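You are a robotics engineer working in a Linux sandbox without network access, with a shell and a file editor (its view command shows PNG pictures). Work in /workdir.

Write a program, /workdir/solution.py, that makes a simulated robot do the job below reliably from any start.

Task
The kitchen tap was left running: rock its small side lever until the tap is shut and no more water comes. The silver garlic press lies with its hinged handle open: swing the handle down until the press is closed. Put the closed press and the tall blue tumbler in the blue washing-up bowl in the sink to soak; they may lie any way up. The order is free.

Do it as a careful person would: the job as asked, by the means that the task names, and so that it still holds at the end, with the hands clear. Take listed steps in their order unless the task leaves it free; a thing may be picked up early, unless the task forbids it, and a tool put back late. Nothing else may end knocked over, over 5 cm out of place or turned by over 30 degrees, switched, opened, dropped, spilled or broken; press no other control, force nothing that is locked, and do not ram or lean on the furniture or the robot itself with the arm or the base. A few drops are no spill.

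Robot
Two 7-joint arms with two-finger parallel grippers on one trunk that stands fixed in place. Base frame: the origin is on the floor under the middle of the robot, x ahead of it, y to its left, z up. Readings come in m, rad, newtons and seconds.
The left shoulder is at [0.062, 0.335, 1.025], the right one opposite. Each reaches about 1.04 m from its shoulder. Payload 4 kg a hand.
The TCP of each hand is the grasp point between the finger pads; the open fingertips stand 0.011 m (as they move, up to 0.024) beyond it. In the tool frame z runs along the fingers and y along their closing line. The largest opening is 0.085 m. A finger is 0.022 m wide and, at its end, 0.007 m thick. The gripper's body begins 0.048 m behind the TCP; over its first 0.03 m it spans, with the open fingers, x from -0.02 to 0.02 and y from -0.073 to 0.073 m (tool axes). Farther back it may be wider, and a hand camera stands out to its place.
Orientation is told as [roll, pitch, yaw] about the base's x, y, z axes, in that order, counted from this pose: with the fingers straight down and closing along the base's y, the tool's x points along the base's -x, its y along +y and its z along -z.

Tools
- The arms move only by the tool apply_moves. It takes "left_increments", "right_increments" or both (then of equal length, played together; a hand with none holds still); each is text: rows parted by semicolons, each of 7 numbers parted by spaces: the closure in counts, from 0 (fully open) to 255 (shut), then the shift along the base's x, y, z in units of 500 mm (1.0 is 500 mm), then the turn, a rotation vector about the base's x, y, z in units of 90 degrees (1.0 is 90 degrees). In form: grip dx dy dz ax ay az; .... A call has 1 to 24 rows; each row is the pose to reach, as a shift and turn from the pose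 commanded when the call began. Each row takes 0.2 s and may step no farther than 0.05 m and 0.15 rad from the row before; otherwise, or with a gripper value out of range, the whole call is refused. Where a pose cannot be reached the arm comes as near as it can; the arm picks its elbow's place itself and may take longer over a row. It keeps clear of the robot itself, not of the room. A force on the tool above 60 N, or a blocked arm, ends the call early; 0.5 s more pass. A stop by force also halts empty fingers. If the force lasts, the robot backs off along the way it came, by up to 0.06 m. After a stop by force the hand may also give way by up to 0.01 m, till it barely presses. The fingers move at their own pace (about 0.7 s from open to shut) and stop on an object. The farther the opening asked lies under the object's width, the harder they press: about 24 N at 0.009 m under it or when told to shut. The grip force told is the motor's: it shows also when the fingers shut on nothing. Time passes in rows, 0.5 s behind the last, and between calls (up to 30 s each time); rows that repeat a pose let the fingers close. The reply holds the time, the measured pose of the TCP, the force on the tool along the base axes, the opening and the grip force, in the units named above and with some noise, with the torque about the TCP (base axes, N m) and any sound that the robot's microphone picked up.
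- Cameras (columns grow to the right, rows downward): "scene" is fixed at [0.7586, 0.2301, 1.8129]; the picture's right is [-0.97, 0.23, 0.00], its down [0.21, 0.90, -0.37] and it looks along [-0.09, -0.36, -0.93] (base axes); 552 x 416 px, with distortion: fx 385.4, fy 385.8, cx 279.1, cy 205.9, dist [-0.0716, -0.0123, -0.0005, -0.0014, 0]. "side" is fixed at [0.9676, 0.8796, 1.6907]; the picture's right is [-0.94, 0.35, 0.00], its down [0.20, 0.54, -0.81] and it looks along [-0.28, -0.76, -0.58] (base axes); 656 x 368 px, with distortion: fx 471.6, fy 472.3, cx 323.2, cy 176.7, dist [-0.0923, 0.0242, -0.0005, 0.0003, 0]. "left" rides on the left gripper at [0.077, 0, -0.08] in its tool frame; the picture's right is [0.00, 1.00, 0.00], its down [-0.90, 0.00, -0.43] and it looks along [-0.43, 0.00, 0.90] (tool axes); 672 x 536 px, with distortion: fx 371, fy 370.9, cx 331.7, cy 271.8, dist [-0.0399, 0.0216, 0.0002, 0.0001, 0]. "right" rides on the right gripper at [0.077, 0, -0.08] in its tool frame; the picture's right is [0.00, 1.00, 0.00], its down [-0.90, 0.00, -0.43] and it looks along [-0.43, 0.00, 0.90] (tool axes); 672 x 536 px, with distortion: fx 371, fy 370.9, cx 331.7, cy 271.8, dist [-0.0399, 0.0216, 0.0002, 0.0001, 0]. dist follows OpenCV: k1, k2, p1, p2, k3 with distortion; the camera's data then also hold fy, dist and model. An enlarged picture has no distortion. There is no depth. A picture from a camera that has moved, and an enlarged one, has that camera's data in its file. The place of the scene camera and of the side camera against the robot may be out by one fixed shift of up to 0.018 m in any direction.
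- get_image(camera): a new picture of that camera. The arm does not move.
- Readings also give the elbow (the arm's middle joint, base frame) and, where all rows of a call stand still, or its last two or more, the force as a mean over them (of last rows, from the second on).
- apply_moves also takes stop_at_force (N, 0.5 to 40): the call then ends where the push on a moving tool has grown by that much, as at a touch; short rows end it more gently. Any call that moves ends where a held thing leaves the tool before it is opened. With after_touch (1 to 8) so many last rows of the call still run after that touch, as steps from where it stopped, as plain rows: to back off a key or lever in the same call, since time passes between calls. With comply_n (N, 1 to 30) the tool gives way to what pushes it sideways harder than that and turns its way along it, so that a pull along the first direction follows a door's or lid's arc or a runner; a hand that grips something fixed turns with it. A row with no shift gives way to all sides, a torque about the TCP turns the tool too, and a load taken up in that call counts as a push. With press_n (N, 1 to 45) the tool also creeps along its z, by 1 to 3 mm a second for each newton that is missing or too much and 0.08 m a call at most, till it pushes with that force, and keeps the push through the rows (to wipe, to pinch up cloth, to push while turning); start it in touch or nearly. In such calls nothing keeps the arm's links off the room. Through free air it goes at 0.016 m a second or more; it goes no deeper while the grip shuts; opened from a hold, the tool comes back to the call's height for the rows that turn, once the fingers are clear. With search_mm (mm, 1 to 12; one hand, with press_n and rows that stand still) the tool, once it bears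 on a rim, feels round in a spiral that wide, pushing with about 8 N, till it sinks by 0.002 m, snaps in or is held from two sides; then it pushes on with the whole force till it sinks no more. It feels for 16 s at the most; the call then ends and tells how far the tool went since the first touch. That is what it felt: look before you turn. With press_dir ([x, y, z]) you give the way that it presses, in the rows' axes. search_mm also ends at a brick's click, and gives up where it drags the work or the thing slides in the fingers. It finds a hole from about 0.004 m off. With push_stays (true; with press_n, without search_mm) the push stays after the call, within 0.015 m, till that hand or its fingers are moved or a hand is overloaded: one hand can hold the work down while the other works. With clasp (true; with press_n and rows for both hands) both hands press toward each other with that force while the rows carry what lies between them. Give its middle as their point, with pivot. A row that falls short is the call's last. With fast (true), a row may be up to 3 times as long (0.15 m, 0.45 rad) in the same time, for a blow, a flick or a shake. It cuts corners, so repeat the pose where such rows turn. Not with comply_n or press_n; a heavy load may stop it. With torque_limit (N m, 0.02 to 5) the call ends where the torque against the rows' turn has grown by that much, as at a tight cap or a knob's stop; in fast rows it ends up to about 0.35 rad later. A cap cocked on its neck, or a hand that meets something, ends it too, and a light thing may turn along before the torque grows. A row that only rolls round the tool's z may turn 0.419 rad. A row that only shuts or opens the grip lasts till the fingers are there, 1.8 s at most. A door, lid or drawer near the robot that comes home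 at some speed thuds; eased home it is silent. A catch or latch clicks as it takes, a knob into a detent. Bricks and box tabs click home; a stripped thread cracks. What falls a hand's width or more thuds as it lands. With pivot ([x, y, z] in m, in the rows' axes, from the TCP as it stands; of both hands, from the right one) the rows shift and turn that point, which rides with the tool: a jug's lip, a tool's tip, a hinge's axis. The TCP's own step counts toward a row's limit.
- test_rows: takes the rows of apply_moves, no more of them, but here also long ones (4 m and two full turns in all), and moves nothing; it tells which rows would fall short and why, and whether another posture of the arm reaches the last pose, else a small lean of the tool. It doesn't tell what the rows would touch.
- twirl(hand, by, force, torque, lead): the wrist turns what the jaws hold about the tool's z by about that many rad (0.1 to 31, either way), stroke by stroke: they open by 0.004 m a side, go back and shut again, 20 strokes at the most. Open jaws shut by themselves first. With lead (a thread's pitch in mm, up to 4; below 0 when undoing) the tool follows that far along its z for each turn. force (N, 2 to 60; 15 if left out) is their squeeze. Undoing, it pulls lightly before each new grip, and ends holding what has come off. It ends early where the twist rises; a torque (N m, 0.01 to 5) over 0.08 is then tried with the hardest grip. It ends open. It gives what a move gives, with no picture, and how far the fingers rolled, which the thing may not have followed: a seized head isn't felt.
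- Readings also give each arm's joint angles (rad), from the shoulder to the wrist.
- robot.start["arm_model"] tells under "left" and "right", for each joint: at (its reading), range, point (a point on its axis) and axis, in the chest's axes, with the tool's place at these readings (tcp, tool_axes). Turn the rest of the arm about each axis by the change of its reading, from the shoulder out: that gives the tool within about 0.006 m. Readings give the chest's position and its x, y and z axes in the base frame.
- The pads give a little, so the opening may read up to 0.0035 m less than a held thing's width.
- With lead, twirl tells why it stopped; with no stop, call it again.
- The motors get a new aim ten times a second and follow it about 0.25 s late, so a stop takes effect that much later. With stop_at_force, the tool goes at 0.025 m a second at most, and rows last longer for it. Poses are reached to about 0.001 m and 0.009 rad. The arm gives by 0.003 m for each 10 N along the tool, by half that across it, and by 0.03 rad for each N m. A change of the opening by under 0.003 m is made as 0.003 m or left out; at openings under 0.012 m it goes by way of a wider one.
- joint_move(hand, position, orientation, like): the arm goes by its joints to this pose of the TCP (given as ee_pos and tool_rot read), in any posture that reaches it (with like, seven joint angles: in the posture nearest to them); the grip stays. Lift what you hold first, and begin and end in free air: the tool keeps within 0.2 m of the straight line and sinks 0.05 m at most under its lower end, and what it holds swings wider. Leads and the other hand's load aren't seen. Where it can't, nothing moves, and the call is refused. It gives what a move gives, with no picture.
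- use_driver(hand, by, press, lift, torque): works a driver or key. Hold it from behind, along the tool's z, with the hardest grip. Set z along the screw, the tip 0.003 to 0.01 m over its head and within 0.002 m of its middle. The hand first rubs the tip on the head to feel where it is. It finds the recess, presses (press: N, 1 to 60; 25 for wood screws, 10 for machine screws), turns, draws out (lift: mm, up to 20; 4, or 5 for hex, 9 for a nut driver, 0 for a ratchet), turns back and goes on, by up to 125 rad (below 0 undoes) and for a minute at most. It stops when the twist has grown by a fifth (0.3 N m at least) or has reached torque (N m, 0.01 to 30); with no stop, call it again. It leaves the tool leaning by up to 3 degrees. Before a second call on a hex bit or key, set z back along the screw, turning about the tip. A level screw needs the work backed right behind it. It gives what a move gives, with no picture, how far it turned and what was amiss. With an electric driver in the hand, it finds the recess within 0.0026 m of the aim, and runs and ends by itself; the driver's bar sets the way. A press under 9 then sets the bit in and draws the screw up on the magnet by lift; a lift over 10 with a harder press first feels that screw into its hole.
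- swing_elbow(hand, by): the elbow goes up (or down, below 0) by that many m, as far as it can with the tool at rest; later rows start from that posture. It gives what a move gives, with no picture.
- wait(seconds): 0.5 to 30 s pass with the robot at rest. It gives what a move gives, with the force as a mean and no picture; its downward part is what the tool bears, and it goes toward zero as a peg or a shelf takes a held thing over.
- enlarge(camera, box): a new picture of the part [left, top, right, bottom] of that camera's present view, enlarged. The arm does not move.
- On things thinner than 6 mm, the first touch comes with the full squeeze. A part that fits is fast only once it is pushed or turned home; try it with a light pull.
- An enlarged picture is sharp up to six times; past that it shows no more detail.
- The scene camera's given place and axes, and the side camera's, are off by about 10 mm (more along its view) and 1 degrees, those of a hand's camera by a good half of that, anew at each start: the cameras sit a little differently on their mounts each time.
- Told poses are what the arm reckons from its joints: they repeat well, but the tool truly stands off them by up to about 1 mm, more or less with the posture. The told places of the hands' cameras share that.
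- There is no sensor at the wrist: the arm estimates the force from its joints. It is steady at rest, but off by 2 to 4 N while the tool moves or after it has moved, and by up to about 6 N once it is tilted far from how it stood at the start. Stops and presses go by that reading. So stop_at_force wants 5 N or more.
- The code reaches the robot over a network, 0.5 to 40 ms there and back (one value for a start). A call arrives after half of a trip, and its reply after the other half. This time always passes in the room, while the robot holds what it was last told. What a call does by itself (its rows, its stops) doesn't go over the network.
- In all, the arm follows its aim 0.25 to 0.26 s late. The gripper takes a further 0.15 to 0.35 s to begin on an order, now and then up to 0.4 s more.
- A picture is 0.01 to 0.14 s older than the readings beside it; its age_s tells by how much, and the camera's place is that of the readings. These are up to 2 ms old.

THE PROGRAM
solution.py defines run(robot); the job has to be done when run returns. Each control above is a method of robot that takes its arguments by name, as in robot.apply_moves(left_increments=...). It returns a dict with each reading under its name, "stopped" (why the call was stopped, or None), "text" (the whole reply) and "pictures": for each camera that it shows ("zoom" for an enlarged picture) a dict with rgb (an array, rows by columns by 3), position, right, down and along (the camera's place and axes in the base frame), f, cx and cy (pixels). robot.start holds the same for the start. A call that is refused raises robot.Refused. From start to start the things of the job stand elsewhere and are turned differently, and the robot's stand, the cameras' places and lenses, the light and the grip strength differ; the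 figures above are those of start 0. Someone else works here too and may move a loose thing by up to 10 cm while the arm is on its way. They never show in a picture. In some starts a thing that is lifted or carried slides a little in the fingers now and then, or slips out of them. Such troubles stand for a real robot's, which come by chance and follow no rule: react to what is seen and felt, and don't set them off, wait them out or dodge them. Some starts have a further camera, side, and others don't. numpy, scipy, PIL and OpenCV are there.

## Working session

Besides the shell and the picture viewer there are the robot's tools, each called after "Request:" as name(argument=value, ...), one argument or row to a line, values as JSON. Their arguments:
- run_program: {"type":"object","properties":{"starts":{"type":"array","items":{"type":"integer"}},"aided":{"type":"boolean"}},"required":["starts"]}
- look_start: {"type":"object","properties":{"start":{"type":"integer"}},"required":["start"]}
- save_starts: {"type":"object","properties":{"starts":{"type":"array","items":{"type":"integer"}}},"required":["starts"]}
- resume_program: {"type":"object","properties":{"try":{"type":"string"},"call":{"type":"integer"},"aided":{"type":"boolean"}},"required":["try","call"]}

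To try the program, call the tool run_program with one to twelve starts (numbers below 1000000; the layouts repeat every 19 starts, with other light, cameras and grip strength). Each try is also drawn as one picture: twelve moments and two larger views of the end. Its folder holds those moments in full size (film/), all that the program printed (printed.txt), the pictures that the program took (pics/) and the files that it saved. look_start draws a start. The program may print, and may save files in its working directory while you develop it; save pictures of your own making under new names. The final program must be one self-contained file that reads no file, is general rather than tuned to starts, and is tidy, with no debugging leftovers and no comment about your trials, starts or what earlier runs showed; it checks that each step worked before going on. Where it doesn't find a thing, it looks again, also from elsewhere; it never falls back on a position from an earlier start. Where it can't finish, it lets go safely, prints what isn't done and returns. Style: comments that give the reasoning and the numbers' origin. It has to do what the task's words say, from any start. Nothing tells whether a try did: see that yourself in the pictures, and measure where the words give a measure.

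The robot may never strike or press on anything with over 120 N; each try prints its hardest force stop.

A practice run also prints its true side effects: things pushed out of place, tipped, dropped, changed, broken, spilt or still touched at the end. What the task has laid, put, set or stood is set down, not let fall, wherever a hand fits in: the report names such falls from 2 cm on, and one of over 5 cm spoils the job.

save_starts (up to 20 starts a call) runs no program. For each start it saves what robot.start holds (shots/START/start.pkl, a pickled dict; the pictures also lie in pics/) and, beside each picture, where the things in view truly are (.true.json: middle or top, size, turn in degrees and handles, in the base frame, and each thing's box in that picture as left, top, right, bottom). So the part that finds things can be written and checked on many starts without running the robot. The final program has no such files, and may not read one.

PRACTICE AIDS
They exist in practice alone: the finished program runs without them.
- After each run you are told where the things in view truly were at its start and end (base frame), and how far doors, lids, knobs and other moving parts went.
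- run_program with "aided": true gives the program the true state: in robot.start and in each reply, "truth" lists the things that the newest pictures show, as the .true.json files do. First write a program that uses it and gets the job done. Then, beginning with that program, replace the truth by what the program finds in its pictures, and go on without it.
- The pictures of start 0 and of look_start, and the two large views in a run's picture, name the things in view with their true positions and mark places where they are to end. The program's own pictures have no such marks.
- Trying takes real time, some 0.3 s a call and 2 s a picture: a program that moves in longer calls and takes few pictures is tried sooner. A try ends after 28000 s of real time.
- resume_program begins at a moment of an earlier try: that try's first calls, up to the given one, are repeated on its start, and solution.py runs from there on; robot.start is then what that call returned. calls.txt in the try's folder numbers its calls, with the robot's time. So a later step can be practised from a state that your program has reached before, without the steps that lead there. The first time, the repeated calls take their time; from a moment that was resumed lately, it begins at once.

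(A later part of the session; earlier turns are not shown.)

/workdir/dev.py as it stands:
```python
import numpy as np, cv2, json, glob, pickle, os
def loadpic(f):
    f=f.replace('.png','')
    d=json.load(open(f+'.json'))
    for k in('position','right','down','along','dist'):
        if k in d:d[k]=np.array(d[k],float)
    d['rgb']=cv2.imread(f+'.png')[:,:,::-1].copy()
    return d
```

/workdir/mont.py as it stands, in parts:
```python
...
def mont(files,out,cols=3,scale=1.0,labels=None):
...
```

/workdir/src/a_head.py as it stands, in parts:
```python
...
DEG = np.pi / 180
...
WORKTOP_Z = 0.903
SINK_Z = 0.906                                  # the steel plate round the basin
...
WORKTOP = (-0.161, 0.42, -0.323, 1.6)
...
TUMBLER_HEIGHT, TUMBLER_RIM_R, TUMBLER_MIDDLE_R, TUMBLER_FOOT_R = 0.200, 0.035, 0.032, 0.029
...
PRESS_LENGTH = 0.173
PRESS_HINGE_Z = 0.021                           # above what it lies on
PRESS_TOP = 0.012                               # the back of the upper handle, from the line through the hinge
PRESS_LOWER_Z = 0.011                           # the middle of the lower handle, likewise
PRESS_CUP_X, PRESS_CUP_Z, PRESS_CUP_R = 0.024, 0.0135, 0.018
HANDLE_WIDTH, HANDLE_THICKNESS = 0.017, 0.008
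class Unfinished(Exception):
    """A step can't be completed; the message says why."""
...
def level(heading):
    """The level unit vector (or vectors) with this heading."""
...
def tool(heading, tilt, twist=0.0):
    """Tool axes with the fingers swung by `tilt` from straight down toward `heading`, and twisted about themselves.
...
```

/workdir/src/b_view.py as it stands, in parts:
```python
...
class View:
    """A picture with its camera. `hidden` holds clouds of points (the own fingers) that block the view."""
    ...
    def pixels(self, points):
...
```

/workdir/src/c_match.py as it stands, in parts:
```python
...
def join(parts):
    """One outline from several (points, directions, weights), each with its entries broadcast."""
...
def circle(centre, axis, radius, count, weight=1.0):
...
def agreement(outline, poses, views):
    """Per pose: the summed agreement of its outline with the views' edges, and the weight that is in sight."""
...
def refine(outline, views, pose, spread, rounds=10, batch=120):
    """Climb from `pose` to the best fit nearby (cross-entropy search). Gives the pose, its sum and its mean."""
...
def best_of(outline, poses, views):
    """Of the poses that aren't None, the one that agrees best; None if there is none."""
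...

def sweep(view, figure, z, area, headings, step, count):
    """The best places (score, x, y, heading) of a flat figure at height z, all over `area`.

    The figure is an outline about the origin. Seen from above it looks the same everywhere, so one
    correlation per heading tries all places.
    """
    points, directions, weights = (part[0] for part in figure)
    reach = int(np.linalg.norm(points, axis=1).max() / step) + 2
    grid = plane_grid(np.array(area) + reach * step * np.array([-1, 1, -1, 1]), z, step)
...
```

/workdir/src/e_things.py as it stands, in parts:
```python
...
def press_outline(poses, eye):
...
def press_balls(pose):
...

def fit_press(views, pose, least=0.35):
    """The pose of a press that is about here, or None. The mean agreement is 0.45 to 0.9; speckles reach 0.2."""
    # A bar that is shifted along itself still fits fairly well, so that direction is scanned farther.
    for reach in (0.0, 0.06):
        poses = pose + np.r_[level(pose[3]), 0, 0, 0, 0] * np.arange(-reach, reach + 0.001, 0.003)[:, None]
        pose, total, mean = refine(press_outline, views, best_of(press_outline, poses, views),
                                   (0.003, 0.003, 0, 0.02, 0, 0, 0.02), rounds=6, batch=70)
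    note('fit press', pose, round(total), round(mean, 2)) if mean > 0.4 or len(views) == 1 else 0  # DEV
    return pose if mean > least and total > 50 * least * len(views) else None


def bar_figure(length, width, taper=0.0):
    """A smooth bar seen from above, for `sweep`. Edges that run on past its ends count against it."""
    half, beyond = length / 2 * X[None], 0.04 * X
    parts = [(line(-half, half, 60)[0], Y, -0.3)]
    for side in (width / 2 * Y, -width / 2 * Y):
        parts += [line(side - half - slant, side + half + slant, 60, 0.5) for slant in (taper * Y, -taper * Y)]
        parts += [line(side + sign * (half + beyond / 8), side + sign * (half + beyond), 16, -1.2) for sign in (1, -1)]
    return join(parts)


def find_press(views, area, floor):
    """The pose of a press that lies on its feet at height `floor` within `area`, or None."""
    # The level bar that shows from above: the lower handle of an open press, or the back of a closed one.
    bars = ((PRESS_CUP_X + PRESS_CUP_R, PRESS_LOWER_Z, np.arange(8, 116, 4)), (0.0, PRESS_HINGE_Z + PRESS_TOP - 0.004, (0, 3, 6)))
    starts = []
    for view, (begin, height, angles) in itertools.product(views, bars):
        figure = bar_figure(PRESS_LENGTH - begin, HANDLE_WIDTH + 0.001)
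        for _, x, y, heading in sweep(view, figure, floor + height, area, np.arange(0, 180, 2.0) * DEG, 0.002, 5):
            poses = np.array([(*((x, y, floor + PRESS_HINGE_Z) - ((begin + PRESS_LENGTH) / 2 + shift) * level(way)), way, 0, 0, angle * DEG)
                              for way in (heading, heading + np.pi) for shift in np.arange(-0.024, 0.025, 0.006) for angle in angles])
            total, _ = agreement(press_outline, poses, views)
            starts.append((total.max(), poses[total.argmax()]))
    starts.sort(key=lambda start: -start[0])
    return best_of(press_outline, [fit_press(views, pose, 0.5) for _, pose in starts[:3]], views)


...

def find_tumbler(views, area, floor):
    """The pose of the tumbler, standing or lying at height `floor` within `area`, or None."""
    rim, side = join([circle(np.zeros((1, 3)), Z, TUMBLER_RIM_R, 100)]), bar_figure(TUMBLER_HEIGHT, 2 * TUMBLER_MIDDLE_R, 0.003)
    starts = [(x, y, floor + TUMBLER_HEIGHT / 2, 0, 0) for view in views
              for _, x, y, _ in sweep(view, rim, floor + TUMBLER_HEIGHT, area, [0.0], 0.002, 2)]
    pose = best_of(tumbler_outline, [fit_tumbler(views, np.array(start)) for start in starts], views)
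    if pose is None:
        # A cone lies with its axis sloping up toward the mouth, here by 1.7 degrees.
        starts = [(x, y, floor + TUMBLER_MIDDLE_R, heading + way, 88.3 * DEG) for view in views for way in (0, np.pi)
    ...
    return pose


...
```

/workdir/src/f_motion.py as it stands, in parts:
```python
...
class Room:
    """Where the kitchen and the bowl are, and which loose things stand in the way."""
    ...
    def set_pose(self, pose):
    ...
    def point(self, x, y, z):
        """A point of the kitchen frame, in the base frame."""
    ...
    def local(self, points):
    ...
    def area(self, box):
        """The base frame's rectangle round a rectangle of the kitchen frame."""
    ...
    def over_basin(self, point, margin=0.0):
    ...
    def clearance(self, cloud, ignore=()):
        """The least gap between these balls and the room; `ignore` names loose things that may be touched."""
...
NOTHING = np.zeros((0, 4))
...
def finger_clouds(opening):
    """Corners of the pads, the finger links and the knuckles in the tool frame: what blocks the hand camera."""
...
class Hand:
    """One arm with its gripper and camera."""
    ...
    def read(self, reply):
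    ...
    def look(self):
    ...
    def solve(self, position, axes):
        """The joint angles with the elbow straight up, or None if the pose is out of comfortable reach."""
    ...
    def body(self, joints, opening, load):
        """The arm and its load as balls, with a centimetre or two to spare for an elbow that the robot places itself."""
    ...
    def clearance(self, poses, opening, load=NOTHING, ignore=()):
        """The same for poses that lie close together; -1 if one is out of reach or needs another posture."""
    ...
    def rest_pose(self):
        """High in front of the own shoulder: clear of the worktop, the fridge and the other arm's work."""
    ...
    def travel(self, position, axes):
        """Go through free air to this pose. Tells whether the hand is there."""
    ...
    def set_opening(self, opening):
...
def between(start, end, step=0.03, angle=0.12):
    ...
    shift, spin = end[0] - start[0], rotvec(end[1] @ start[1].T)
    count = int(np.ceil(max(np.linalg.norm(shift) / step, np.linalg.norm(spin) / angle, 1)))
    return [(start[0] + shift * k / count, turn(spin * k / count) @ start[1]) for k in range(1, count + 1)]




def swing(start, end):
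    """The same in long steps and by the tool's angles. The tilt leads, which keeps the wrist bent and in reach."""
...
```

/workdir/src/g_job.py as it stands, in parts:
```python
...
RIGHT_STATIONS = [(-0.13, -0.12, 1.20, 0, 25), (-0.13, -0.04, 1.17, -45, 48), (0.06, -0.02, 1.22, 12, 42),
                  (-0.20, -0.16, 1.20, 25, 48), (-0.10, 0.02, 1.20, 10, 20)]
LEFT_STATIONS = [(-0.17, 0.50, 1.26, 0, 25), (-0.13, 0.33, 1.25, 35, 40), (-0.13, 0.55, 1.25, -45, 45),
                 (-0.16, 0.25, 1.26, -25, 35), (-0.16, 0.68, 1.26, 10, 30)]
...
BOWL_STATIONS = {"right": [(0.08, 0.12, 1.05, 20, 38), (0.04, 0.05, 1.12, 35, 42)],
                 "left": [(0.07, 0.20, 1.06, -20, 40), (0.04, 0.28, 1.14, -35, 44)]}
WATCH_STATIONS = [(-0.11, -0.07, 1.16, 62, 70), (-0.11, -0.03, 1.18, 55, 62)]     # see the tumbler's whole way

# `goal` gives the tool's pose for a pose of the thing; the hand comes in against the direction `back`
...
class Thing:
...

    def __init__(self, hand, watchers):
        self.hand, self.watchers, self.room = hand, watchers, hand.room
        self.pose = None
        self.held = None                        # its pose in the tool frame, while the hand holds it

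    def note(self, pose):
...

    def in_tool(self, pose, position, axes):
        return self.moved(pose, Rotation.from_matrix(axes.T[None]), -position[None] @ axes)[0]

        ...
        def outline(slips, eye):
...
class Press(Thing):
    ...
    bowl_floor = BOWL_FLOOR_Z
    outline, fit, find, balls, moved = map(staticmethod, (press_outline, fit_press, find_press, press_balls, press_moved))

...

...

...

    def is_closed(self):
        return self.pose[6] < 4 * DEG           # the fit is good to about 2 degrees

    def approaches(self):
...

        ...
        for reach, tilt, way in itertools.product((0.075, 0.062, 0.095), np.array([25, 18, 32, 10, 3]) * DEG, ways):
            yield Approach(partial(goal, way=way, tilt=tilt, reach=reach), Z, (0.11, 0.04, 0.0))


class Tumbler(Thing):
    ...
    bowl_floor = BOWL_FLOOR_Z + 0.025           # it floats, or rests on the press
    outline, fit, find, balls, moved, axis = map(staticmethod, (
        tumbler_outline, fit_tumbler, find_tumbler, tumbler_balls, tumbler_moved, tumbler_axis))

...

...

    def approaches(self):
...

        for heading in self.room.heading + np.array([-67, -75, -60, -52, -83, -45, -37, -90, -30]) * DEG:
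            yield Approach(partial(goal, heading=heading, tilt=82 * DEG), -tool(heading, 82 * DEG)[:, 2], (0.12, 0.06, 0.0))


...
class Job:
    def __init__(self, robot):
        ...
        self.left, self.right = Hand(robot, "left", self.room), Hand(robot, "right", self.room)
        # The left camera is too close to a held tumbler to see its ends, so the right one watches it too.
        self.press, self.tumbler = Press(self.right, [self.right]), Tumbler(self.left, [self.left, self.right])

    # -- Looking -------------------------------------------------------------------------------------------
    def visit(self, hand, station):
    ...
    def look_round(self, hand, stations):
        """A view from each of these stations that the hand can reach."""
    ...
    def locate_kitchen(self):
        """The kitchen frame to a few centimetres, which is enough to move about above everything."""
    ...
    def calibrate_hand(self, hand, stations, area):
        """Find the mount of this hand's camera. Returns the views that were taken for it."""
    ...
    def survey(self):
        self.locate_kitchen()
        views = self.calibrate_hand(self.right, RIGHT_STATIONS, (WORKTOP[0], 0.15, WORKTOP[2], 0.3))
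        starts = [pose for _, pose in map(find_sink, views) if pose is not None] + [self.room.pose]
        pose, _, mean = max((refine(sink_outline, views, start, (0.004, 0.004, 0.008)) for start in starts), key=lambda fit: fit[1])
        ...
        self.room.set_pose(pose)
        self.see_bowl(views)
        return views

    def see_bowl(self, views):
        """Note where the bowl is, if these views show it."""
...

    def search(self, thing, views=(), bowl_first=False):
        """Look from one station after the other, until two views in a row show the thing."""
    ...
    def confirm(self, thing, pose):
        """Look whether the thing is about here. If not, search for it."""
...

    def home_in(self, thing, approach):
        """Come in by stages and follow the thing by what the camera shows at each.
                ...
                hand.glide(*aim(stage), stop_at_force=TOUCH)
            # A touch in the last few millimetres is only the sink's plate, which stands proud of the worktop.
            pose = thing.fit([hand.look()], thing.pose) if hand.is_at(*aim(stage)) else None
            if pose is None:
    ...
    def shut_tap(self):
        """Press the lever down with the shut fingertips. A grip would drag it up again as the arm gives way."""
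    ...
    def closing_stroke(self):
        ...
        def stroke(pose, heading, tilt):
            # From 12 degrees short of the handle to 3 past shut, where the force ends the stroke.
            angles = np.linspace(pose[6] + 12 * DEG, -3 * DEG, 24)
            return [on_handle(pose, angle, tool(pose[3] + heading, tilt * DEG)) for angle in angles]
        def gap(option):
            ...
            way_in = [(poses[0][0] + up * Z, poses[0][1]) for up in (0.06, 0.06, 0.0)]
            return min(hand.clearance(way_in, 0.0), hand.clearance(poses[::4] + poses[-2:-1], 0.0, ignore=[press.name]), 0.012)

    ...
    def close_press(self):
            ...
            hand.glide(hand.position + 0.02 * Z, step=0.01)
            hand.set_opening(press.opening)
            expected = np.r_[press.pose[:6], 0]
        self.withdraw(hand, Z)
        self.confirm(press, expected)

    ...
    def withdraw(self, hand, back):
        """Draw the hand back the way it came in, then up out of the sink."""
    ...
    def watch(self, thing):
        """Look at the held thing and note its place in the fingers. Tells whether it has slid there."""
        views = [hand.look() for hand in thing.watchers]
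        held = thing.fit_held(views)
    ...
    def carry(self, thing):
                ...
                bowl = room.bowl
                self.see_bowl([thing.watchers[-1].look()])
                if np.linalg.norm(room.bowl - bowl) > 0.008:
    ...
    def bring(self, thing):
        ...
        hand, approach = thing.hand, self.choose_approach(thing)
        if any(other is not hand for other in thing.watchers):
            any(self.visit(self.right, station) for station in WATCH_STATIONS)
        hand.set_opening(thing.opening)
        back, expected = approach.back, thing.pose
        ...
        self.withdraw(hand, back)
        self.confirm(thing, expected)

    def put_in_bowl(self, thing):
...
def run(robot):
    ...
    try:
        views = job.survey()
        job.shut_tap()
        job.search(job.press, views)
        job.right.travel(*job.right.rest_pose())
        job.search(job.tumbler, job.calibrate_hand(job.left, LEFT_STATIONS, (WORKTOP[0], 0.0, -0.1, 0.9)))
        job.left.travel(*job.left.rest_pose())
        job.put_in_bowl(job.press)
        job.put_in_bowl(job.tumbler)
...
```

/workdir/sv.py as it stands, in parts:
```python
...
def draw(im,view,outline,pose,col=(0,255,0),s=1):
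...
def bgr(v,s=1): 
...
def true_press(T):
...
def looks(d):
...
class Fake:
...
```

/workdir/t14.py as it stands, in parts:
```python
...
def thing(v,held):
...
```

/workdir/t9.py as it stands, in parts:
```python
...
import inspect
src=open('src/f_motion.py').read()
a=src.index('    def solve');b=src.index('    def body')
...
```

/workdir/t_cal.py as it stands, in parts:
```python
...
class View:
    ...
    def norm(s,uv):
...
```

View /workdir/view/s.png

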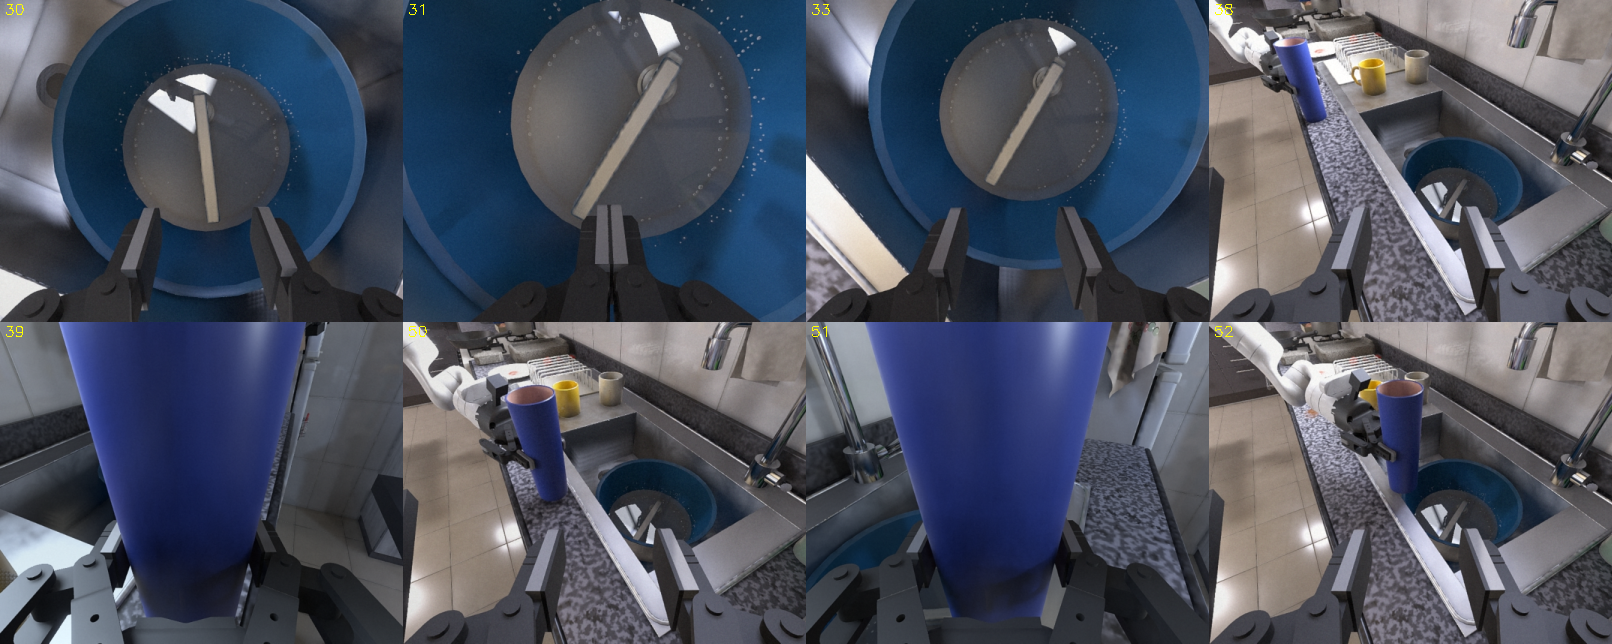

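```bash
cd /workdir && cp -r src src_v2 && python - <<'EOF'
import re
def sub(path, old, new):
    s=open(path).read(); assert s.count(old)==1,(path,old[:50],s.count(old)); open(path,'w').write(s.replace(old,new))
def between(path,a,b,new):
    s=open(path).read(); i=s.index(a); j=s.index(b,i) if b else len(s); open(path,'w').write(s[:i]+new+s[j:])

# ---- matching
sub('src/c_match.py','''def sweep(view,''','''def witnesses(outline, pose, views):
    """How many of the views bear the pose out by themselves, each with half of the outline in sight."""
    count = 0
    for view in views:
        (total,), (sight,) = agreement(outline, pose[None], [view])
        count += total > 0.42 * sight and sight > 0.5 * np.maximum(outline(pose[None], view.position)[2], 0).sum()
    return count


def sweep(view,''')

# ---- press
between('src/e_things.py','def fit_press(','def bar_figure(','''def fit_press(views, pose):
    """The pose of a press that is about here, or None. The mean agreement is 0.45 to 0.9; speckles reach 0.2."""
    # One view can't tell the opening angle from a shift.
    spread = (0.003, 0.003, 0, 0.02, 0, 0, 0.02 * (len(views) > 1))
    pose, total, mean = refine(press_outline, views, pose, spread, rounds=6, batch=70)
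    # A bar that is shifted along itself still fits fairly well, so that direction is scanned farther.
    poses = pose + np.r_[level(pose[3]), 0, 0, 0, 0] * np.arange(-0.06, 0.061, 0.003)[:, None]
    other = refine(press_outline, views, best_of(press_outline, poses, views), spread, rounds=6, batch=70)
    if other[1] > total + 3:
        pose, total, mean = other
    note('fit press', pose, round(total), round(mean, 2), witnesses(press_outline, pose, views)) if mean > 0.4 or len(views) == 1 else 0  # DEV
    return np.r_[pose[:6], max(pose[6], 0)] if mean > 0.4 and total > 15 else None


''')
between('src/e_things.py','def find_press(','# ----','''def guess_press(view, area, floor):
    """Rough poses, by one view, of a press that lies on its feet at height `floor` within `area`."""
    # The level bar that shows from above: the lower handle of an open press, or the back of a closed one.
    bars = ((PRESS_CUP_X + PRESS_CUP_R, PRESS_LOWER_Z, np.arange(8, 116, 4)), (0.0, PRESS_HINGE_Z + PRESS_TOP - 0.004, (0, 3, 6)))
    for begin, height, angles in bars:
        figure = bar_figure(PRESS_LENGTH - begin, HANDLE_WIDTH + 0.001)
        for _, x, y, heading in sweep(view, figure, floor + height, area, np.arange(0, 180, 2.0) * DEG, 0.002, 5):
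            yield np.array([(*((x, y, floor + PRESS_HINGE_Z) - ((begin + PRESS_LENGTH) / 2 + shift) * level(way)), way, 0, 0, angle * DEG)
                            for way in (heading, heading + np.pi) for shift in np.arange(-0.024, 0.025, 0.006) for angle in angles])


''')
between('src/e_things.py','def find_tumbler(','# ----','''def guess_tumbler(view, area, floor):
    """Rough poses, by one view, of the tumbler standing or lying at height `floor` within `area`."""
    rim, side = join([circle(np.zeros((1, 3)), Z, TUMBLER_RIM_R, 100)]), bar_figure(TUMBLER_HEIGHT, 2 * TUMBLER_MIDDLE_R, 0.003)
    for _, x, y, _ in sweep(view, rim, floor + TUMBLER_HEIGHT, area, [0.0], 0.002, 2):
        yield np.array([(x, y, floor + TUMBLER_HEIGHT / 2, 0, 0)])
    # A cone lies with its axis sloping up toward the mouth, here by 1.7 degrees.
    for _, x, y, heading in sweep(view, side, floor + TUMBLER_MIDDLE_R, area, np.arange(0, 180, 3.0) * DEG, 0.004, 2):
        yield np.array([(x, y, floor + TUMBLER_MIDDLE_R, heading + way, 88.3 * DEG) for way in (0, np.pi)])


''')
sub('src/f_motion.py','''range(1, count + 1)]




def swing''','''range(1, count + 1)]


def swing''')
EOF
cat > t15.py <<'EOF'
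# coverage of the press zone by candidate stations
from sv import *
import itertools
R=Fake(2);room=Room(np.array([.637,-.198,0]));hand=Hand(R,'right',room)
pic=R.start['pictures']['right']
v0=hand.first_view;p0,a0=hand.pose
cp=a0.T@(v0.position-p0);ca=a0.T@v0.axes
def view(st,op=0.085):
    x,y,z,h,t=st;p=room.point(x,y,z);a=tool(h*DEG,t*DEG);A=a@ca
    return View(dict(pic,position=p+a@cp,right=A[:,0],down=A[:,1],along=A[:,2]),hidden=[p+c@a.T for c in finger_clouds(op)])
rnd=np.random.default_rng(0);P=[]
while len(P)<600:
    c=room.point(rnd.uniform(-.15,.08),rnd.uniform(-.3,.1),.924);h=rnd.uniform(0,6.3)
    p=np.r_[c-.084*level(h),h,0,0,1.05];b=room.local(press_balls(p*[1,1,1,1,1,1,0])[:,:3])
    if b[:,0].min()>-.18 and b[:,1].min()>-.32 and not room.over_basin(c,.02) and room.clearance(press_balls(p)+[0,0,.01,0])>0:P.append(p)
P=np.array(P)
def cover(st):
    v=view(st);tot,s=agreement(press_outline,P,[v]);w=np.maximum(press_outline(P,v.position)[2],0).sum(1);return s/w
def reach(st):
    o=[]
    for oy in (0.002,-.098,-.198):
        room.set_pose(np.array([.637,oy,0]));x,y,z,h,t=st;j=hand.solve(room.point(x,y,z),tool(h*DEG,t*DEG))
        o.append(-1 if j is None else room.clearance(hand.body(j,.085,NOTHING)))
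    return np.round(o,3)
if __name__=='__main__':
  for st in RIGHT_STATIONS+[(-.19,-.12,1.2,0,25),(-.18,-.12,1.2,0,18),(-.17,-.12,1.22,0,14),(-.17,-.02,1.17,-50,44),(-.16,0,1.17,-60,44),(-.24,-.16,1.17,20,40),(-.22,-.2,1.18,30,32),(-.05,-.1,1.22,0,5),(-.15,.05,1.2,0,15)]:
    c=cover(st);print(st,'>.5: %.2f  >.9: %.2f'%((c>.5).mean(),(c>.9).mean()),reach(st))
EOF
sed -i 's/find_press/guess_press/; s/find_tumbler/guess_tumbler/' src/g_job.py; python t15.py
```

```text
(-0.13, -0.12, 1.2, 0, 25) >.5: 1.00  >.9: 0.94 [0.175 0.175 0.175]
(-0.13, -0.04, 1.17, -45, 48) >.5: 0.90  >.9: 0.76 [0.252 0.252 0.252]
(0.06, -0.02, 1.22, 12, 42) >.5: 0.36  >.9: 0.13 [0.158 0.158 0.158]
(-0.2, -0.16, 1.2, 25, 48) >.5: 0.99  >.9: 0.92 [0.134 0.133 0.133]
(-0.1, 0.02, 1.2, 10, 20) >.5: 0.98  >.9: 0.73 [0.23  0.278 0.279]
(-0.19, -0.12, 1.2, 0, 25) >.5: 0.99  >.9: 0.86 [0.182 0.182 0.182]
(-0.18, -0.12, 1.2, 0, 18) >.5: 0.96  >.9: 0.74 [0.18 0.18 0.18]
(-0.17, -0.12, 1.22, 0, 14) >.5: 0.94  >.9: 0.77 [0.177 0.177 0.177]
(-0.17, -0.02, 1.17, -50, 44) >.5: 0.93  >.9: 0.79 [0.252 0.252 0.252]
(-0.16, 0, 1.17, -60, 44) >.5: 0.93  >.9: 0.81 [-1.     0.252  0.252]
(-0.24, -0.16, 1.17, 20, 40) >.5: 1.00  >.9: 0.89 [0.155 0.155 0.154]
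(-0.22, -0.2, 1.18, 30, 32) >.5: 0.99  >.9: 0.64 [0.104 0.103 0.103]
(-0.05, -0.1, 1.22, 0, 5) >.5: 1.00  >.9: 0.96 [-1 -1 -1]
(-0.15, 0.05, 1.2, 0, 15) >.5: 0.94  >.9: 0.58 [0.247 0.284 0.284]
```

```bash
cd /workdir && cat > ed.py <<'EOF'
def sub(path, old, new):
    path='src/'+path;s=open(path).read(); assert s.count(old)==1,(path,old[:50],s.count(old)); open(path,'w').write(s.replace(old,new))
def span(path,a,b,new):
    path='src/'+path;s=open(path).read(); i=s.index(a); j=s.index(b,i) if b else len(s); open(path,'w').write(s[:i]+new+s[j:])
EOF
python - <<'EOF'
from ed import *
G='g_job.py'
sub(G,'''WATCH_STATIONS = [(-0.11, -0.07, 1.16, 62, 70), (-0.11, -0.03, 1.18, 55, 62)]     # see the tumbler's whole way
''','''# From these, one hand sees the whole way along which the other carries.
WATCH_STATIONS = {"right": [(-0.11, -0.07, 1.16, 62, 70), (-0.11, -0.03, 1.18, 55, 62)],
                  "left": [(-0.11, 0.40, 1.17, -68, 72), (-0.11, 0.44, 1.19, -60, 64)]}
''')
sub(G,'''    def __init__(self, hand, watchers):
        self.hand, self.watchers, self.room = hand, watchers, hand.room
''','''    def __init__(self, hand, watcher):
        self.hand, self.watcher, self.room = hand, watcher, hand.room
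''')
sub(G,'''    def in_tool(self, pose''','''    def pick(self, views, guesses):
        """The best fitted pose that two of the views bear out, or None. Each guess is a group of rough poses."""
        totals = [agreement(self.outline, group, views)[0] for group in guesses]
        starts = sorted(((total.max(), group[total.argmax()]) for total, group in zip(totals, guesses)), key=lambda start: -start[0])
        poses = [self.fit(views, pose) for pose in itertools.islice((pose for _, pose in starts if self.is_possible(pose)), 4)]
        return best_of(self.outline, [pose for pose in poses if pose is not None and self.is_possible(pose)
                                      and witnesses(self.outline, pose, views) > 1], views)

    def is_possible(self, pose):
        """The basin's edge can pass for a handle, but nothing lies in mid-air or under the worktop."""
        middle = self.middle(pose)
        return self.room.over_basin(middle) == (middle[2] < SINK_Z)

    def in_tool(self, pose''')
sub(G,'outline, fit, find, balls, moved = ','outline, fit, guess, balls, moved = ')
sub(G,'outline, fit, find, balls, moved, axis = ','outline, fit, guess, balls, moved, axis = ')
sub(G,'''    def is_closed(self):''','''    def is_possible(self, pose):
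        # It is known to lie open at first; a closed one, a mere bar, has look-alikes in the worktop's trim.
        return super().is_possible(pose) and (self.pose is not None or pose[6] > 10 * DEG)

    def is_closed(self):''')
sub(G,'''        # The left camera is too close to a held tumbler to see its ends, so the right one watches it too.
        self.press, self.tumbler = Press(self.right, [self.right]), Tumbler(self.left, [self.left, self.right])
''','''        # A hand's own camera is too close to tell how far a held thing has slid, so the other hand watches too.
        self.press, self.tumbler = Press(self.right, self.left), Tumbler(self.left, self.right)
''')
sub(G,'''        self.locate_kitchen()
        views =''','''        self.locate_kitchen()
        self.left.travel(*self.left.rest_pose())
        views =''')
sub(G,'''        self.see_bowl(views)
        return views

''','''        if not self.see_bowl(views) and not self.see_bowl(list(self.look_round(self.right, BOWL_STATIONS["right"]))):
            raise Unfinished("the bowl was not found")
        self.right.travel(*self.right.rest_pose())
        self.calibrate_hand(self.left, LEFT_STATIONS, (WORKTOP[0], 0.0, -0.1, 0.9))

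''')
span(G,'    def search(self','    def home_in','''    def locate(self, thing, hint=None):
        """Look from one station after the other, until two views agree on the thing's pose.

        `hint` is the pose in which it is expected. The worktop and the bowl are searched in turn, twice over.
        """
        hand, room = thing.hand, self.room
        in_sink = hint is not None and room.over_basin(thing.middle(hint))
        for in_sink in (in_sink, not in_sink) * 2:
            views, guesses = [], [] if hint is None else [hint[None]]
            for view in self.look_round(hand, BOWL_STATIONS[hand.name] if in_sink else thing.stations):
                views.append(view)
                if in_sink:
                    self.see_bowl(views)
                    guesses += thing.guess(view, np.repeat(room.bowl, 2) + [-0.05, 0.05, -0.05, 0.05], thing.bowl_floor)
                else:
                    guesses += thing.guess(view, room.area(thing.worktop), WORKTOP_Z)
                pose = thing.pick(views, guesses) if len(views) > 1 else None
                if pose is not None:
                    note('FOUND', thing.name, pose)  # DEV
                    return thing.note(pose)
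        raise Unfinished(f"the {thing.name} was not found")

''')
sub(G,'''            # A touch in the last few millimetres is only the sink's plate, which stands proud of the worktop.
''','')
sub(G,'''            # From 12 degrees short of the handle to 3 past shut, where the force ends the stroke.
            angles = np.linspace(pose[6] + 12 * DEG, -3 * DEG, 24)''','''            # From 12 degrees short of the handle to 5 past shut, where the force ends the stroke.
            angles = np.linspace(pose[6] + 12 * DEG, -5 * DEG, 24)''')
sub(G,'''hand.clearance(poses[::4] + poses[-2:-1], 0.0, ignore=[press.name])''','''hand.clearance(poses[::3], 0.0, ignore=[press.name])''')
sub(G,'''            hand.set_opening(press.opening)
            expected = np.r_[press.pose[:6], 0]
        self.withdraw(hand, Z)
        self.confirm(press, expected)''','''            expected = np.r_[press.pose[:6], 0]
        self.withdraw(hand, Z)
        self.locate(press, expected)''')
sub(G,'''[hand.look() for hand in thing.watchers]''','''[thing.hand.look(), thing.watcher.look()]''')
sub(G,'> 0.005\n        if slid','> 0.008\n        if slid')
sub(G,'self.see_bowl([thing.watchers[-1].look()])','self.see_bowl([thing.hand.look(), thing.watcher.look()])')
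sub(G,'''        if any(other is not hand for other in thing.watchers):
            any(self.visit(self.right, station) for station in WATCH_STATIONS)
''','''        for station in WATCH_STATIONS[thing.watcher.name]:
            if self.visit(thing.watcher, station):
                break
''')
sub(G,'        self.confirm(thing, expected)','        self.locate(thing, expected)')
sub(G,'(0.12, 0.06, 0.0))','(0.17, 0.11, 0.07, 0.035, 0.0))')
sub(G,'(0.11, 0.04, 0.0))','(0.11, 0.06, 0.03, 0.0))')
span(G,'        views = job.survey()','        job.put_in_bowl(job.press)','''        job.survey()
        job.locate(job.tumbler)
        job.left.travel(*job.left.rest_pose())
        job.shut_tap()
        job.locate(job.press)
''')
EOF
cat > t16.py <<'EOF'
# offline: pick() on the recorded surveys; with the press masked out to see false finds
from sv import *
class H: pass
for i in map(int,sys.argv[1:]):
    V,T,K,rough=survey(i);room=Room(np.r_[K[:2],0]);h=H();h.room=room;h.shoulder=np.zeros(3)
    tp=true_press(T);out=[]
    for masked in (0,1):
        p=Press(h,h)
        if masked: p.pose=np.zeros(7)
        views=[];g=[];res=None;t0=time.time()
        for v in V['right'][1:]:
            if masked:
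                b=press_balls(np.r_[tp[:2],.924,tp[2],0,0,1.05]);pts=np.vstack([b[:,:3]+1.5*b[:,3:]*w for w in (X,-X,Y,-Y,Z,-Z)])
                m=np.zeros(v.rgb.shape[:2],np.uint8)
                for q,r in zip(b[:,:3],b[:,3]): cv2.circle(m,tuple(v.pixels(q).astype(int)),int(371*r*1.5/np.linalg.norm(q-v.position)),1,-1)
                v.rgb=cv2.inpaint(v.rgb,m,3,cv2.INPAINT_TELEA);v.__dict__.pop('edges',None)
            views.append(v);g+=p.guess(v,room.area(p.worktop),WORKTOP_Z)
            if len(views)>1:
                res=p.pick(views,g)
                if res is not None: break
        if res is None: out.append('none')
        else:
            tot,s=agreement(press_outline,res[None],views)
            out.append('n%d err %.1f ang %.1f mean %.2f at %s %.0f'%(len(views),1000*np.linalg.norm(res[:2]-tp[:2]),res[6]/DEG,tot[0]/s[0],room.local(p.middle(res))[:2].round(2),res[3]/DEG))
    print(i,' || '.join(out),'%.0fs'%(time.time()-t0),flush=True)
EOF
(python t16.py 0 1 2 3 4 5 6 7 8 9 > a.txt &  python t16.py 10 11 12 13 14 15 16 17 18 > b.txt; wait); cat a.txt b.txt
```

```text
0 n2 err 1.3 ang 63.5 mean 0.62 at [-0.09 -0.19] 223 || none 10s
1 n2 err 1.9 ang 60.4 mean 0.73 at [-0.12  0.05] 76 || none 11s
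2 n2 err 2.4 ang 60.1 mean 0.69 at [-0.05 -0.26] 49 || none 11s
3 n2 err 1.7 ang 59.9 mean 0.72 at [-0.12 -0.09] 78 || none 10s
4 n2 err 1.4 ang 58.9 mean 0.74 at [-0.12 -0.17] 290 || n2 err 173.1 ang 4.4 mean 0.46 at [-0.16  0.  ] 270 4s
5 n2 err 2.9 ang 59.5 mean 0.76 at [-0.05 -0.28] 172 || none 10s
6 n2 err 0.3 ang 60.1 mean 0.75 at [-0.04 -0.22] 94 || none 10s
7 n2 err 1.9 ang 61.2 mean 0.61 at [-0.08 -0.15] 206 || none 11s
8 n2 err 1.5 ang 60.1 mean 0.60 at [-0.12 -0.14] 88 || none 11s
9 n2 err 1.2 ang 59.5 mean 0.66 at [-0.1  -0.17] 115 || none 10s
10 n2 err 1.6 ang 59.9 mean 0.65 at [-0.1  -0.04] 72 || none 10s
11 none || none 11s
12 n2 err 0.9 ang 60.1 mean 0.64 at [-0.02 -0.24] 225 || none 11sTraceback (most recent call last):
  File "/workdir/t16.py", line 5, in <module>
    V,T,K,rough=survey(i);room=Room(np.r_[K[:2],0]);h=H();h.room=room;h.shoulder=np.zeros(3)
                ~~~~~~^^^
  File "/workdir/sv.py", line 7, in survey
    d=sorted(glob.glob(f'runs/*_start{i}/survey.pkl'))[-1]
      ~~~~~~~~~~~~~~~~~~~~~~~~~~~~~~~~~~~~~~~~~~~~~~~~^^^^
IndexError: list index out of range
```

```bash
cd /workdir && cat > t17.py <<'EOF'
from sv import *
V,T,K,rough=survey(11);room=Room(np.r_[K[:2],0]);tp=true_press(T);pose=np.r_[tp[:2],.924,tp[2],0,0,1.047]
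views=V['right'][1:];print(len(views),os.path.exists('mounts/11.npy'))
pose,tot,mean=refine(press_outline,views,pose,(.003,.003,0,.02,0,0,.02));print(pose,tot,mean)
ims=[]
for v in views:
    print(agreement(press_outline,pose[None],[v]),np.maximum(press_outline(pose[None],v.position)[2],0).sum(),[round(float(agreement(press_outline,g,views)[0].max())) for g in guess_press(v,room.area(Press.worktop),WORKTOP_Z)])
    ims.append(draw(bgr(v),v,press_outline,pose))
mont(ims,'view/s.png',3,.9,[str(i) for i in range(len(ims))])
EOF
python t17.py; ls runs/*/survey.pkl | tr '\n' ' '
```

```text
4 True
[ 0.5078 -0.244   0.924  -1.6671  0.      0.      1.0857] 154.11432410102896 0.7581917705024102
(array([64.8226]), array([93.2656])) 124.0 [87, 84, 83, 92, 70, 48, 33, 45, 61, 49]
(array([89.2917]), array([110.])) 110.0 [84, 67, 68, 105, 72, 67, 42, 56, 56, 141]
(array([0.]), array([0.])) 149.5 [68, 126, 50, 60, 50, 87, 27, 103, 106, 87]
(array([0.]), array([0.])) 158.0 [59, 88, 54, 23, 69, 73, 60, 98, 138, 12]
runs/008_start0/survey.pkl runs/009_start1/survey.pkl runs/009_start10/survey.pkl runs/009_start11/survey.pkl runs/009_start12/survey.pkl runs/009_start2/survey.pkl runs/009_start3/survey.pkl runs/009_start4/survey.pkl runs/009_start5/survey.pkl runs/009_start6/survey.pkl runs/009_start7/survey.pkl runs/009_start8/survey.pkl runs/009_start9/survey.pkl 
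```

View /workdir/view/s.png

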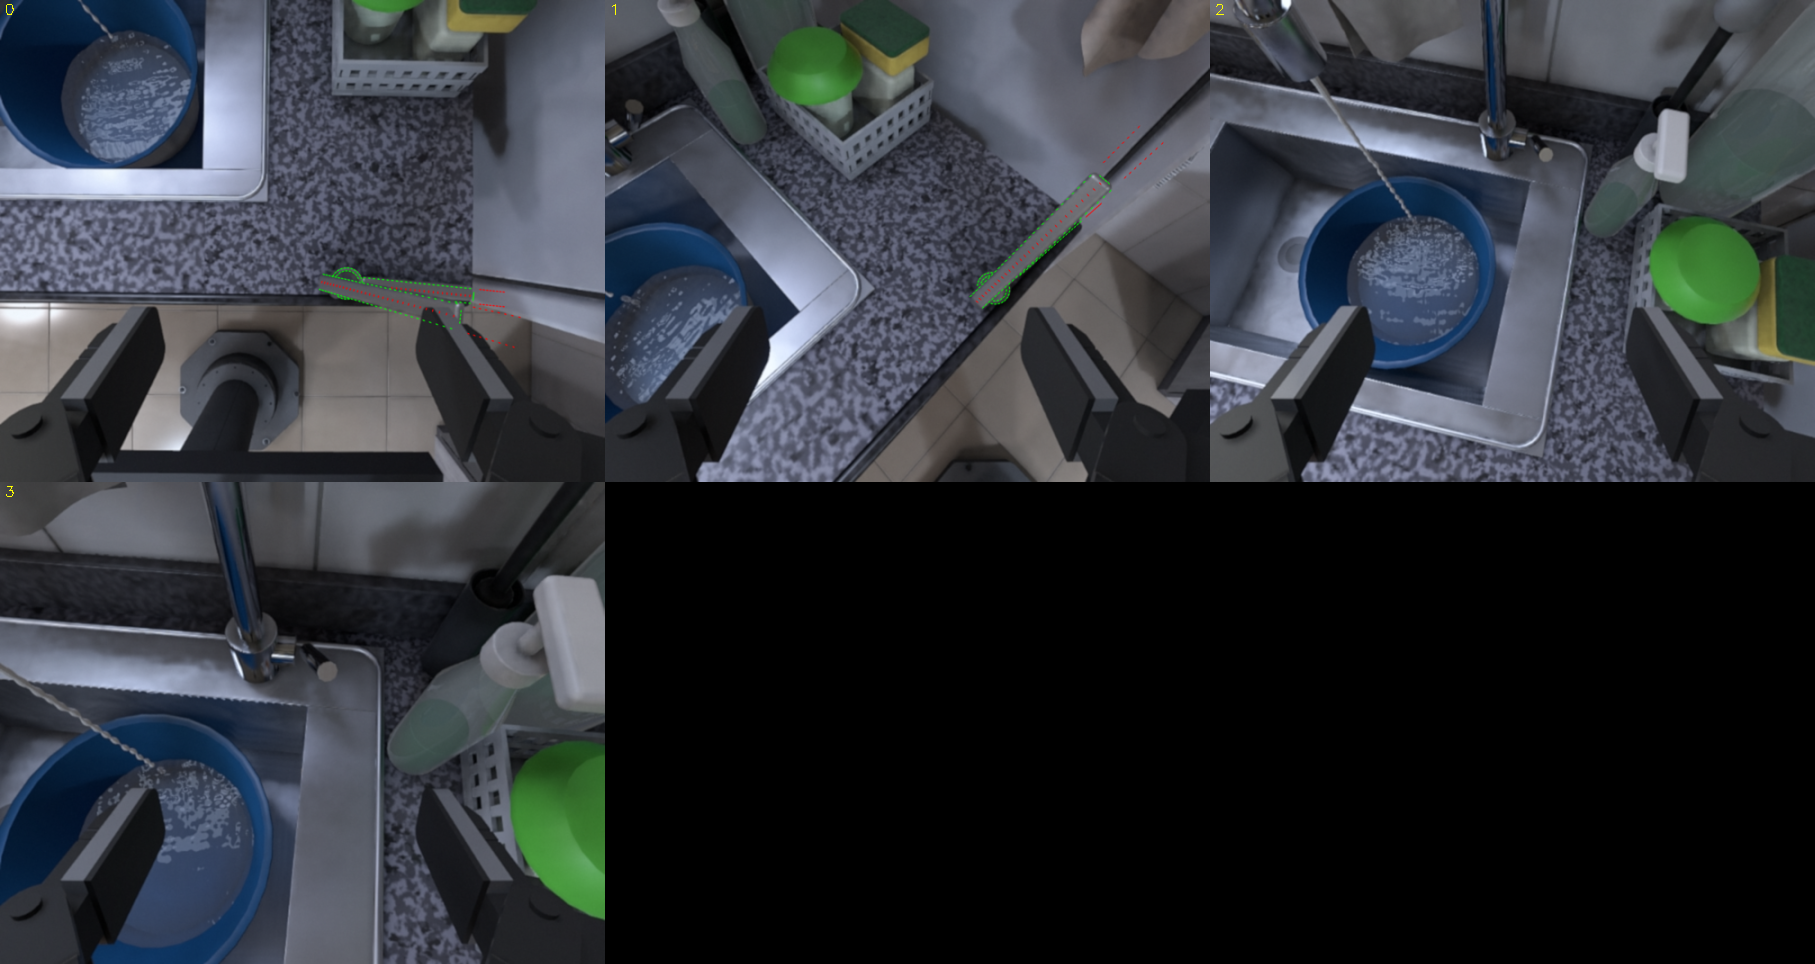

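```bash
cd /workdir && python - <<'EOF'
from ed import *
span('e_things.py','def guess_press(','# ----','''def guess_press(view, area, floor):
    """Groups of rough poses, by one view, of a press that lies on its feet at height `floor` within `area`."""
    # The level bar that shows from above: the lower handle of an open press, or the back of a closed one.
    # Where one handle hides the other, the bar tells only the line on which the press lies.
    for begin, height in ((PRESS_CUP_X + PRESS_CUP_R, PRESS_LOWER_Z), (0.0, PRESS_HINGE_Z + PRESS_TOP - 0.004)):
        figure = bar_figure(PRESS_LENGTH - begin, HANDLE_WIDTH + 0.001)
        for _, x, y, heading in sweep(view, figure, floor + height, area, np.arange(0, 180, 2.0) * DEG, 0.002, 4):
            way, shift, angle = np.reshape(np.meshgrid((heading, heading + np.pi), np.arange(-0.072, 0.073, 0.006),
                                                       np.arange(0, 116, 5) * DEG), (3, -1))
            hinge = (x, y, floor + PRESS_HINGE_Z) - ((begin + PRESS_LENGTH) / 2 + shift)[:, None] * level(way)
            yield np.c_[hinge, way, 0 * way, 0 * way, angle]


''')
sub('g_job.py','''        return self.room.over_basin(middle) == (middle[2] < SINK_Z)''','''        return self.room.local(middle)[0] > WORKTOP[0] + 0.005 and self.room.over_basin(middle) == (middle[2] < SINK_Z)''')
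EOF
cat >> t17.py <<'EOF'
class H: pass
h=H();h.room=room
W,_=looks('runs/017_start11')
for vs in ([views[0],views[1]],[W[0],W[2]],[W[0],views[1],W[2]],[views[1],W[2]]):
    p=Press(h,h);t0=time.time();g=[x for v in vs for x in p.guess(v,room.area(p.worktop),WORKTOP_Z)];t1=time.time()
    print(p.pick(vs,g),t1-t0,time.time()-t1)
    print([(round(float(agreement(press_outline,x,vs)[0].max())),x[agreement(press_outline,x,vs)[0].argmax()][[0,1,3,6]].round(2).tolist()) for x in g if agreement(press_outline,x,vs)[0].max()>75])
EOF
python t17.py | tail -8
```

```text
None 2.544882297515869 2.1649255752563477
[(84, [0.73, -0.42, 1.54, 1.31]), (95, [0.73, -0.42, 1.54, 1.31]), (84, [0.73, -0.42, 1.54, 1.31]), (106, [0.5, -0.4, 1.54, 1.48]), (86, [0.5, -0.4, 1.57, 1.48]), (76, [0.49, -0.24, 4.64, 2.01])]
[ 0.5082 -0.243   0.924   4.633   0.      0.      1.0558] 2.667344570159912 2.2095351219177246
[(81, [0.61, -0.08, 6.21, 2.01]), (78, [0.63, -0.09, 6.21, 2.01]), (83, [0.81, -0.1, 3.14, 0.0]), (87, [0.81, -0.1, 3.14, 0.0]), (89, [0.81, -0.1, 3.14, 0.0]), (79, [0.49, -0.22, 4.68, 0.96]), (100, [0.5, -0.24, 4.68, 1.05]), (76, [0.48, -0.2, 1.54, 0.17]), (76, [0.48, -0.04, 1.61, 0.17])]
[ 0.5083 -0.2435  0.924   4.6155  0.      0.      1.0749] 4.0357890129089355 4.4184205532073975
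[(103, [0.81, -0.1, 3.07, 0.0]), (92, [0.47, -0.41, 1.4, 1.83]), (109, [0.81, -0.1, 3.07, 0.0]), (112, [0.73, -0.42, 1.57, 1.31]), (76, [0.81, -0.1, 3.14, 0.0]), (79, [0.81, -0.1, 3.14, 0.0]), (84, [0.81, -0.1, 3.14, 0.0]), (113, [0.73, -0.42, 1.54, 1.22]), (108, [0.48, -0.22, 4.71, 0.52]), (94, [0.48, -0.46, 1.43, 1.57]), (159, [0.51, -0.24, 4.68, 1.05]), (128, [0.5, -0.25, 4.71, 1.13]), (123, [0.49, -0.24, 4.64, 1.05]), (108, [0.49, -0.22, 4.68, 0.96]), (109, [0.49, -0.23, 4.68, 1.05]), (108, [0.48, -0.2, 4.71, 0.17]), (158, [0.5, -0.25, 4.68, 1.13]), (106, [0.48, -0.2, 1.54, 0.17]), (106, [0.49, -0.19, 1.61, 0.44]), (91, [0.48, -0.41, 1.5, 1.57]), (91, [0.49, -0.17, 1.61, 0.52])]
[ 0.5082 -0.2433  0.924   4.6157  0.      0.      1.0677] 2.668858528137207 2.1465072631835938
[(81, [0.73, -0.42, 1.54, 1.22]), (93, [0.48, -0.22, 4.71, 0.52]), (110, [0.51, -0.24, 4.68, 1.05]), (88, [0.5, -0.25, 4.71, 1.13]), (92, [0.49, -0.24, 4.64, 1.05]), (88, [0.49, -0.23, 4.68, 0.96]), (93, [0.49, -0.23, 4.68, 1.05]), (89, [0.48, -0.21, 4.71, 0.44]), (113, [0.5, -0.25, 4.68, 1.13]), (79, [0.49, -0.19, 1.61, 0.44])]
```

```bash
cd /workdir && python - <<'EOF'
from ed import *
sub('e_things.py','''            yield np.c_[hinge, way, 0 * way, 0 * way, angle]
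''','''            poses = np.c_[hinge, way, 0 * way, 0 * way, angle]
            yield poses[np.argsort(-agreement(press_outline, poses, [view])[0])[:80]]
''')
sub('e_things.py','''    # A bar that is shifted''','''    if mean < 0.25:
        return None
    # A bar that is shifted''')
sub('e_things.py','''mean > 0.4 and total > 15 else None''','''mean > 0.48 and total > 15 else None''')
sub('e_things.py','The mean agreement is 0.45 to 0.9; speckles reach 0.2.','Its mean agreement is 0.55 to 0.9; other bars reach 0.46.')
span('g_job.py','        totals = [agreement','        return best_of(self.outline, [pose for','''        starts = [best_of(self.outline, group, views) for group in guesses]
        poses = [self.fit(views, pose) for pose in starts if self.is_possible(pose)]
''')
EOF
python t17.py | tail -8 | grep -v '^\[('; (python t16.py 0 1 2 3 4 5 > a.txt &  python t16.py 6 7 8 9 10 11 12 > b.txt; wait); cat a.txt b.txt
```

```text
None 3.6160073280334473 1.145277976989746
[ 0.5082 -0.243   0.924   4.633   0.      0.      1.0558] 3.728685140609741 0.6362950801849365
[ 0.5083 -0.2435  0.924   4.6155  0.      0.      1.0749] 5.449826002120972 2.296313524246216
[ 0.5082 -0.2433  0.924   4.6157  0.      0.      1.0677] 3.6348001956939697 1.235790729522705
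0 n2 err 1.1 ang 60.2 mean 0.60 at [-0.09 -0.19] 223 || none 13s
1 n2 err 1.9 ang 60.4 mean 0.73 at [-0.12  0.05] 76 || none 12s
2 n2 err 2.4 ang 60.1 mean 0.69 at [-0.05 -0.26] 49 || none 12s
3 n2 err 1.7 ang 59.9 mean 0.72 at [-0.12 -0.09] 78 || none 13s
4 n2 err 2.3 ang 59.6 mean 0.74 at [-0.12 -0.17] 290 || none 13s
5 n2 err 2.1 ang 59.6 mean 0.76 at [-0.05 -0.28] 172 || none 13s
6 n2 err 0.3 ang 60.1 mean 0.75 at [-0.04 -0.22] 94 || none 14s
7 n2 err 1.9 ang 61.2 mean 0.61 at [-0.08 -0.15] 206 || none 13s
8 n2 err 1.5 ang 60.1 mean 0.60 at [-0.12 -0.14] 88 || none 12s
9 n2 err 1.2 ang 59.5 mean 0.66 at [-0.1  -0.17] 115 || none 12s
10 n2 err 1.6 ang 59.9 mean 0.65 at [-0.1  -0.04] 72 || none 13s
11 none || none 12s
12 n2 err 0.9 ang 60.1 mean 0.64 at [-0.02 -0.24] 225 || none 12s
```

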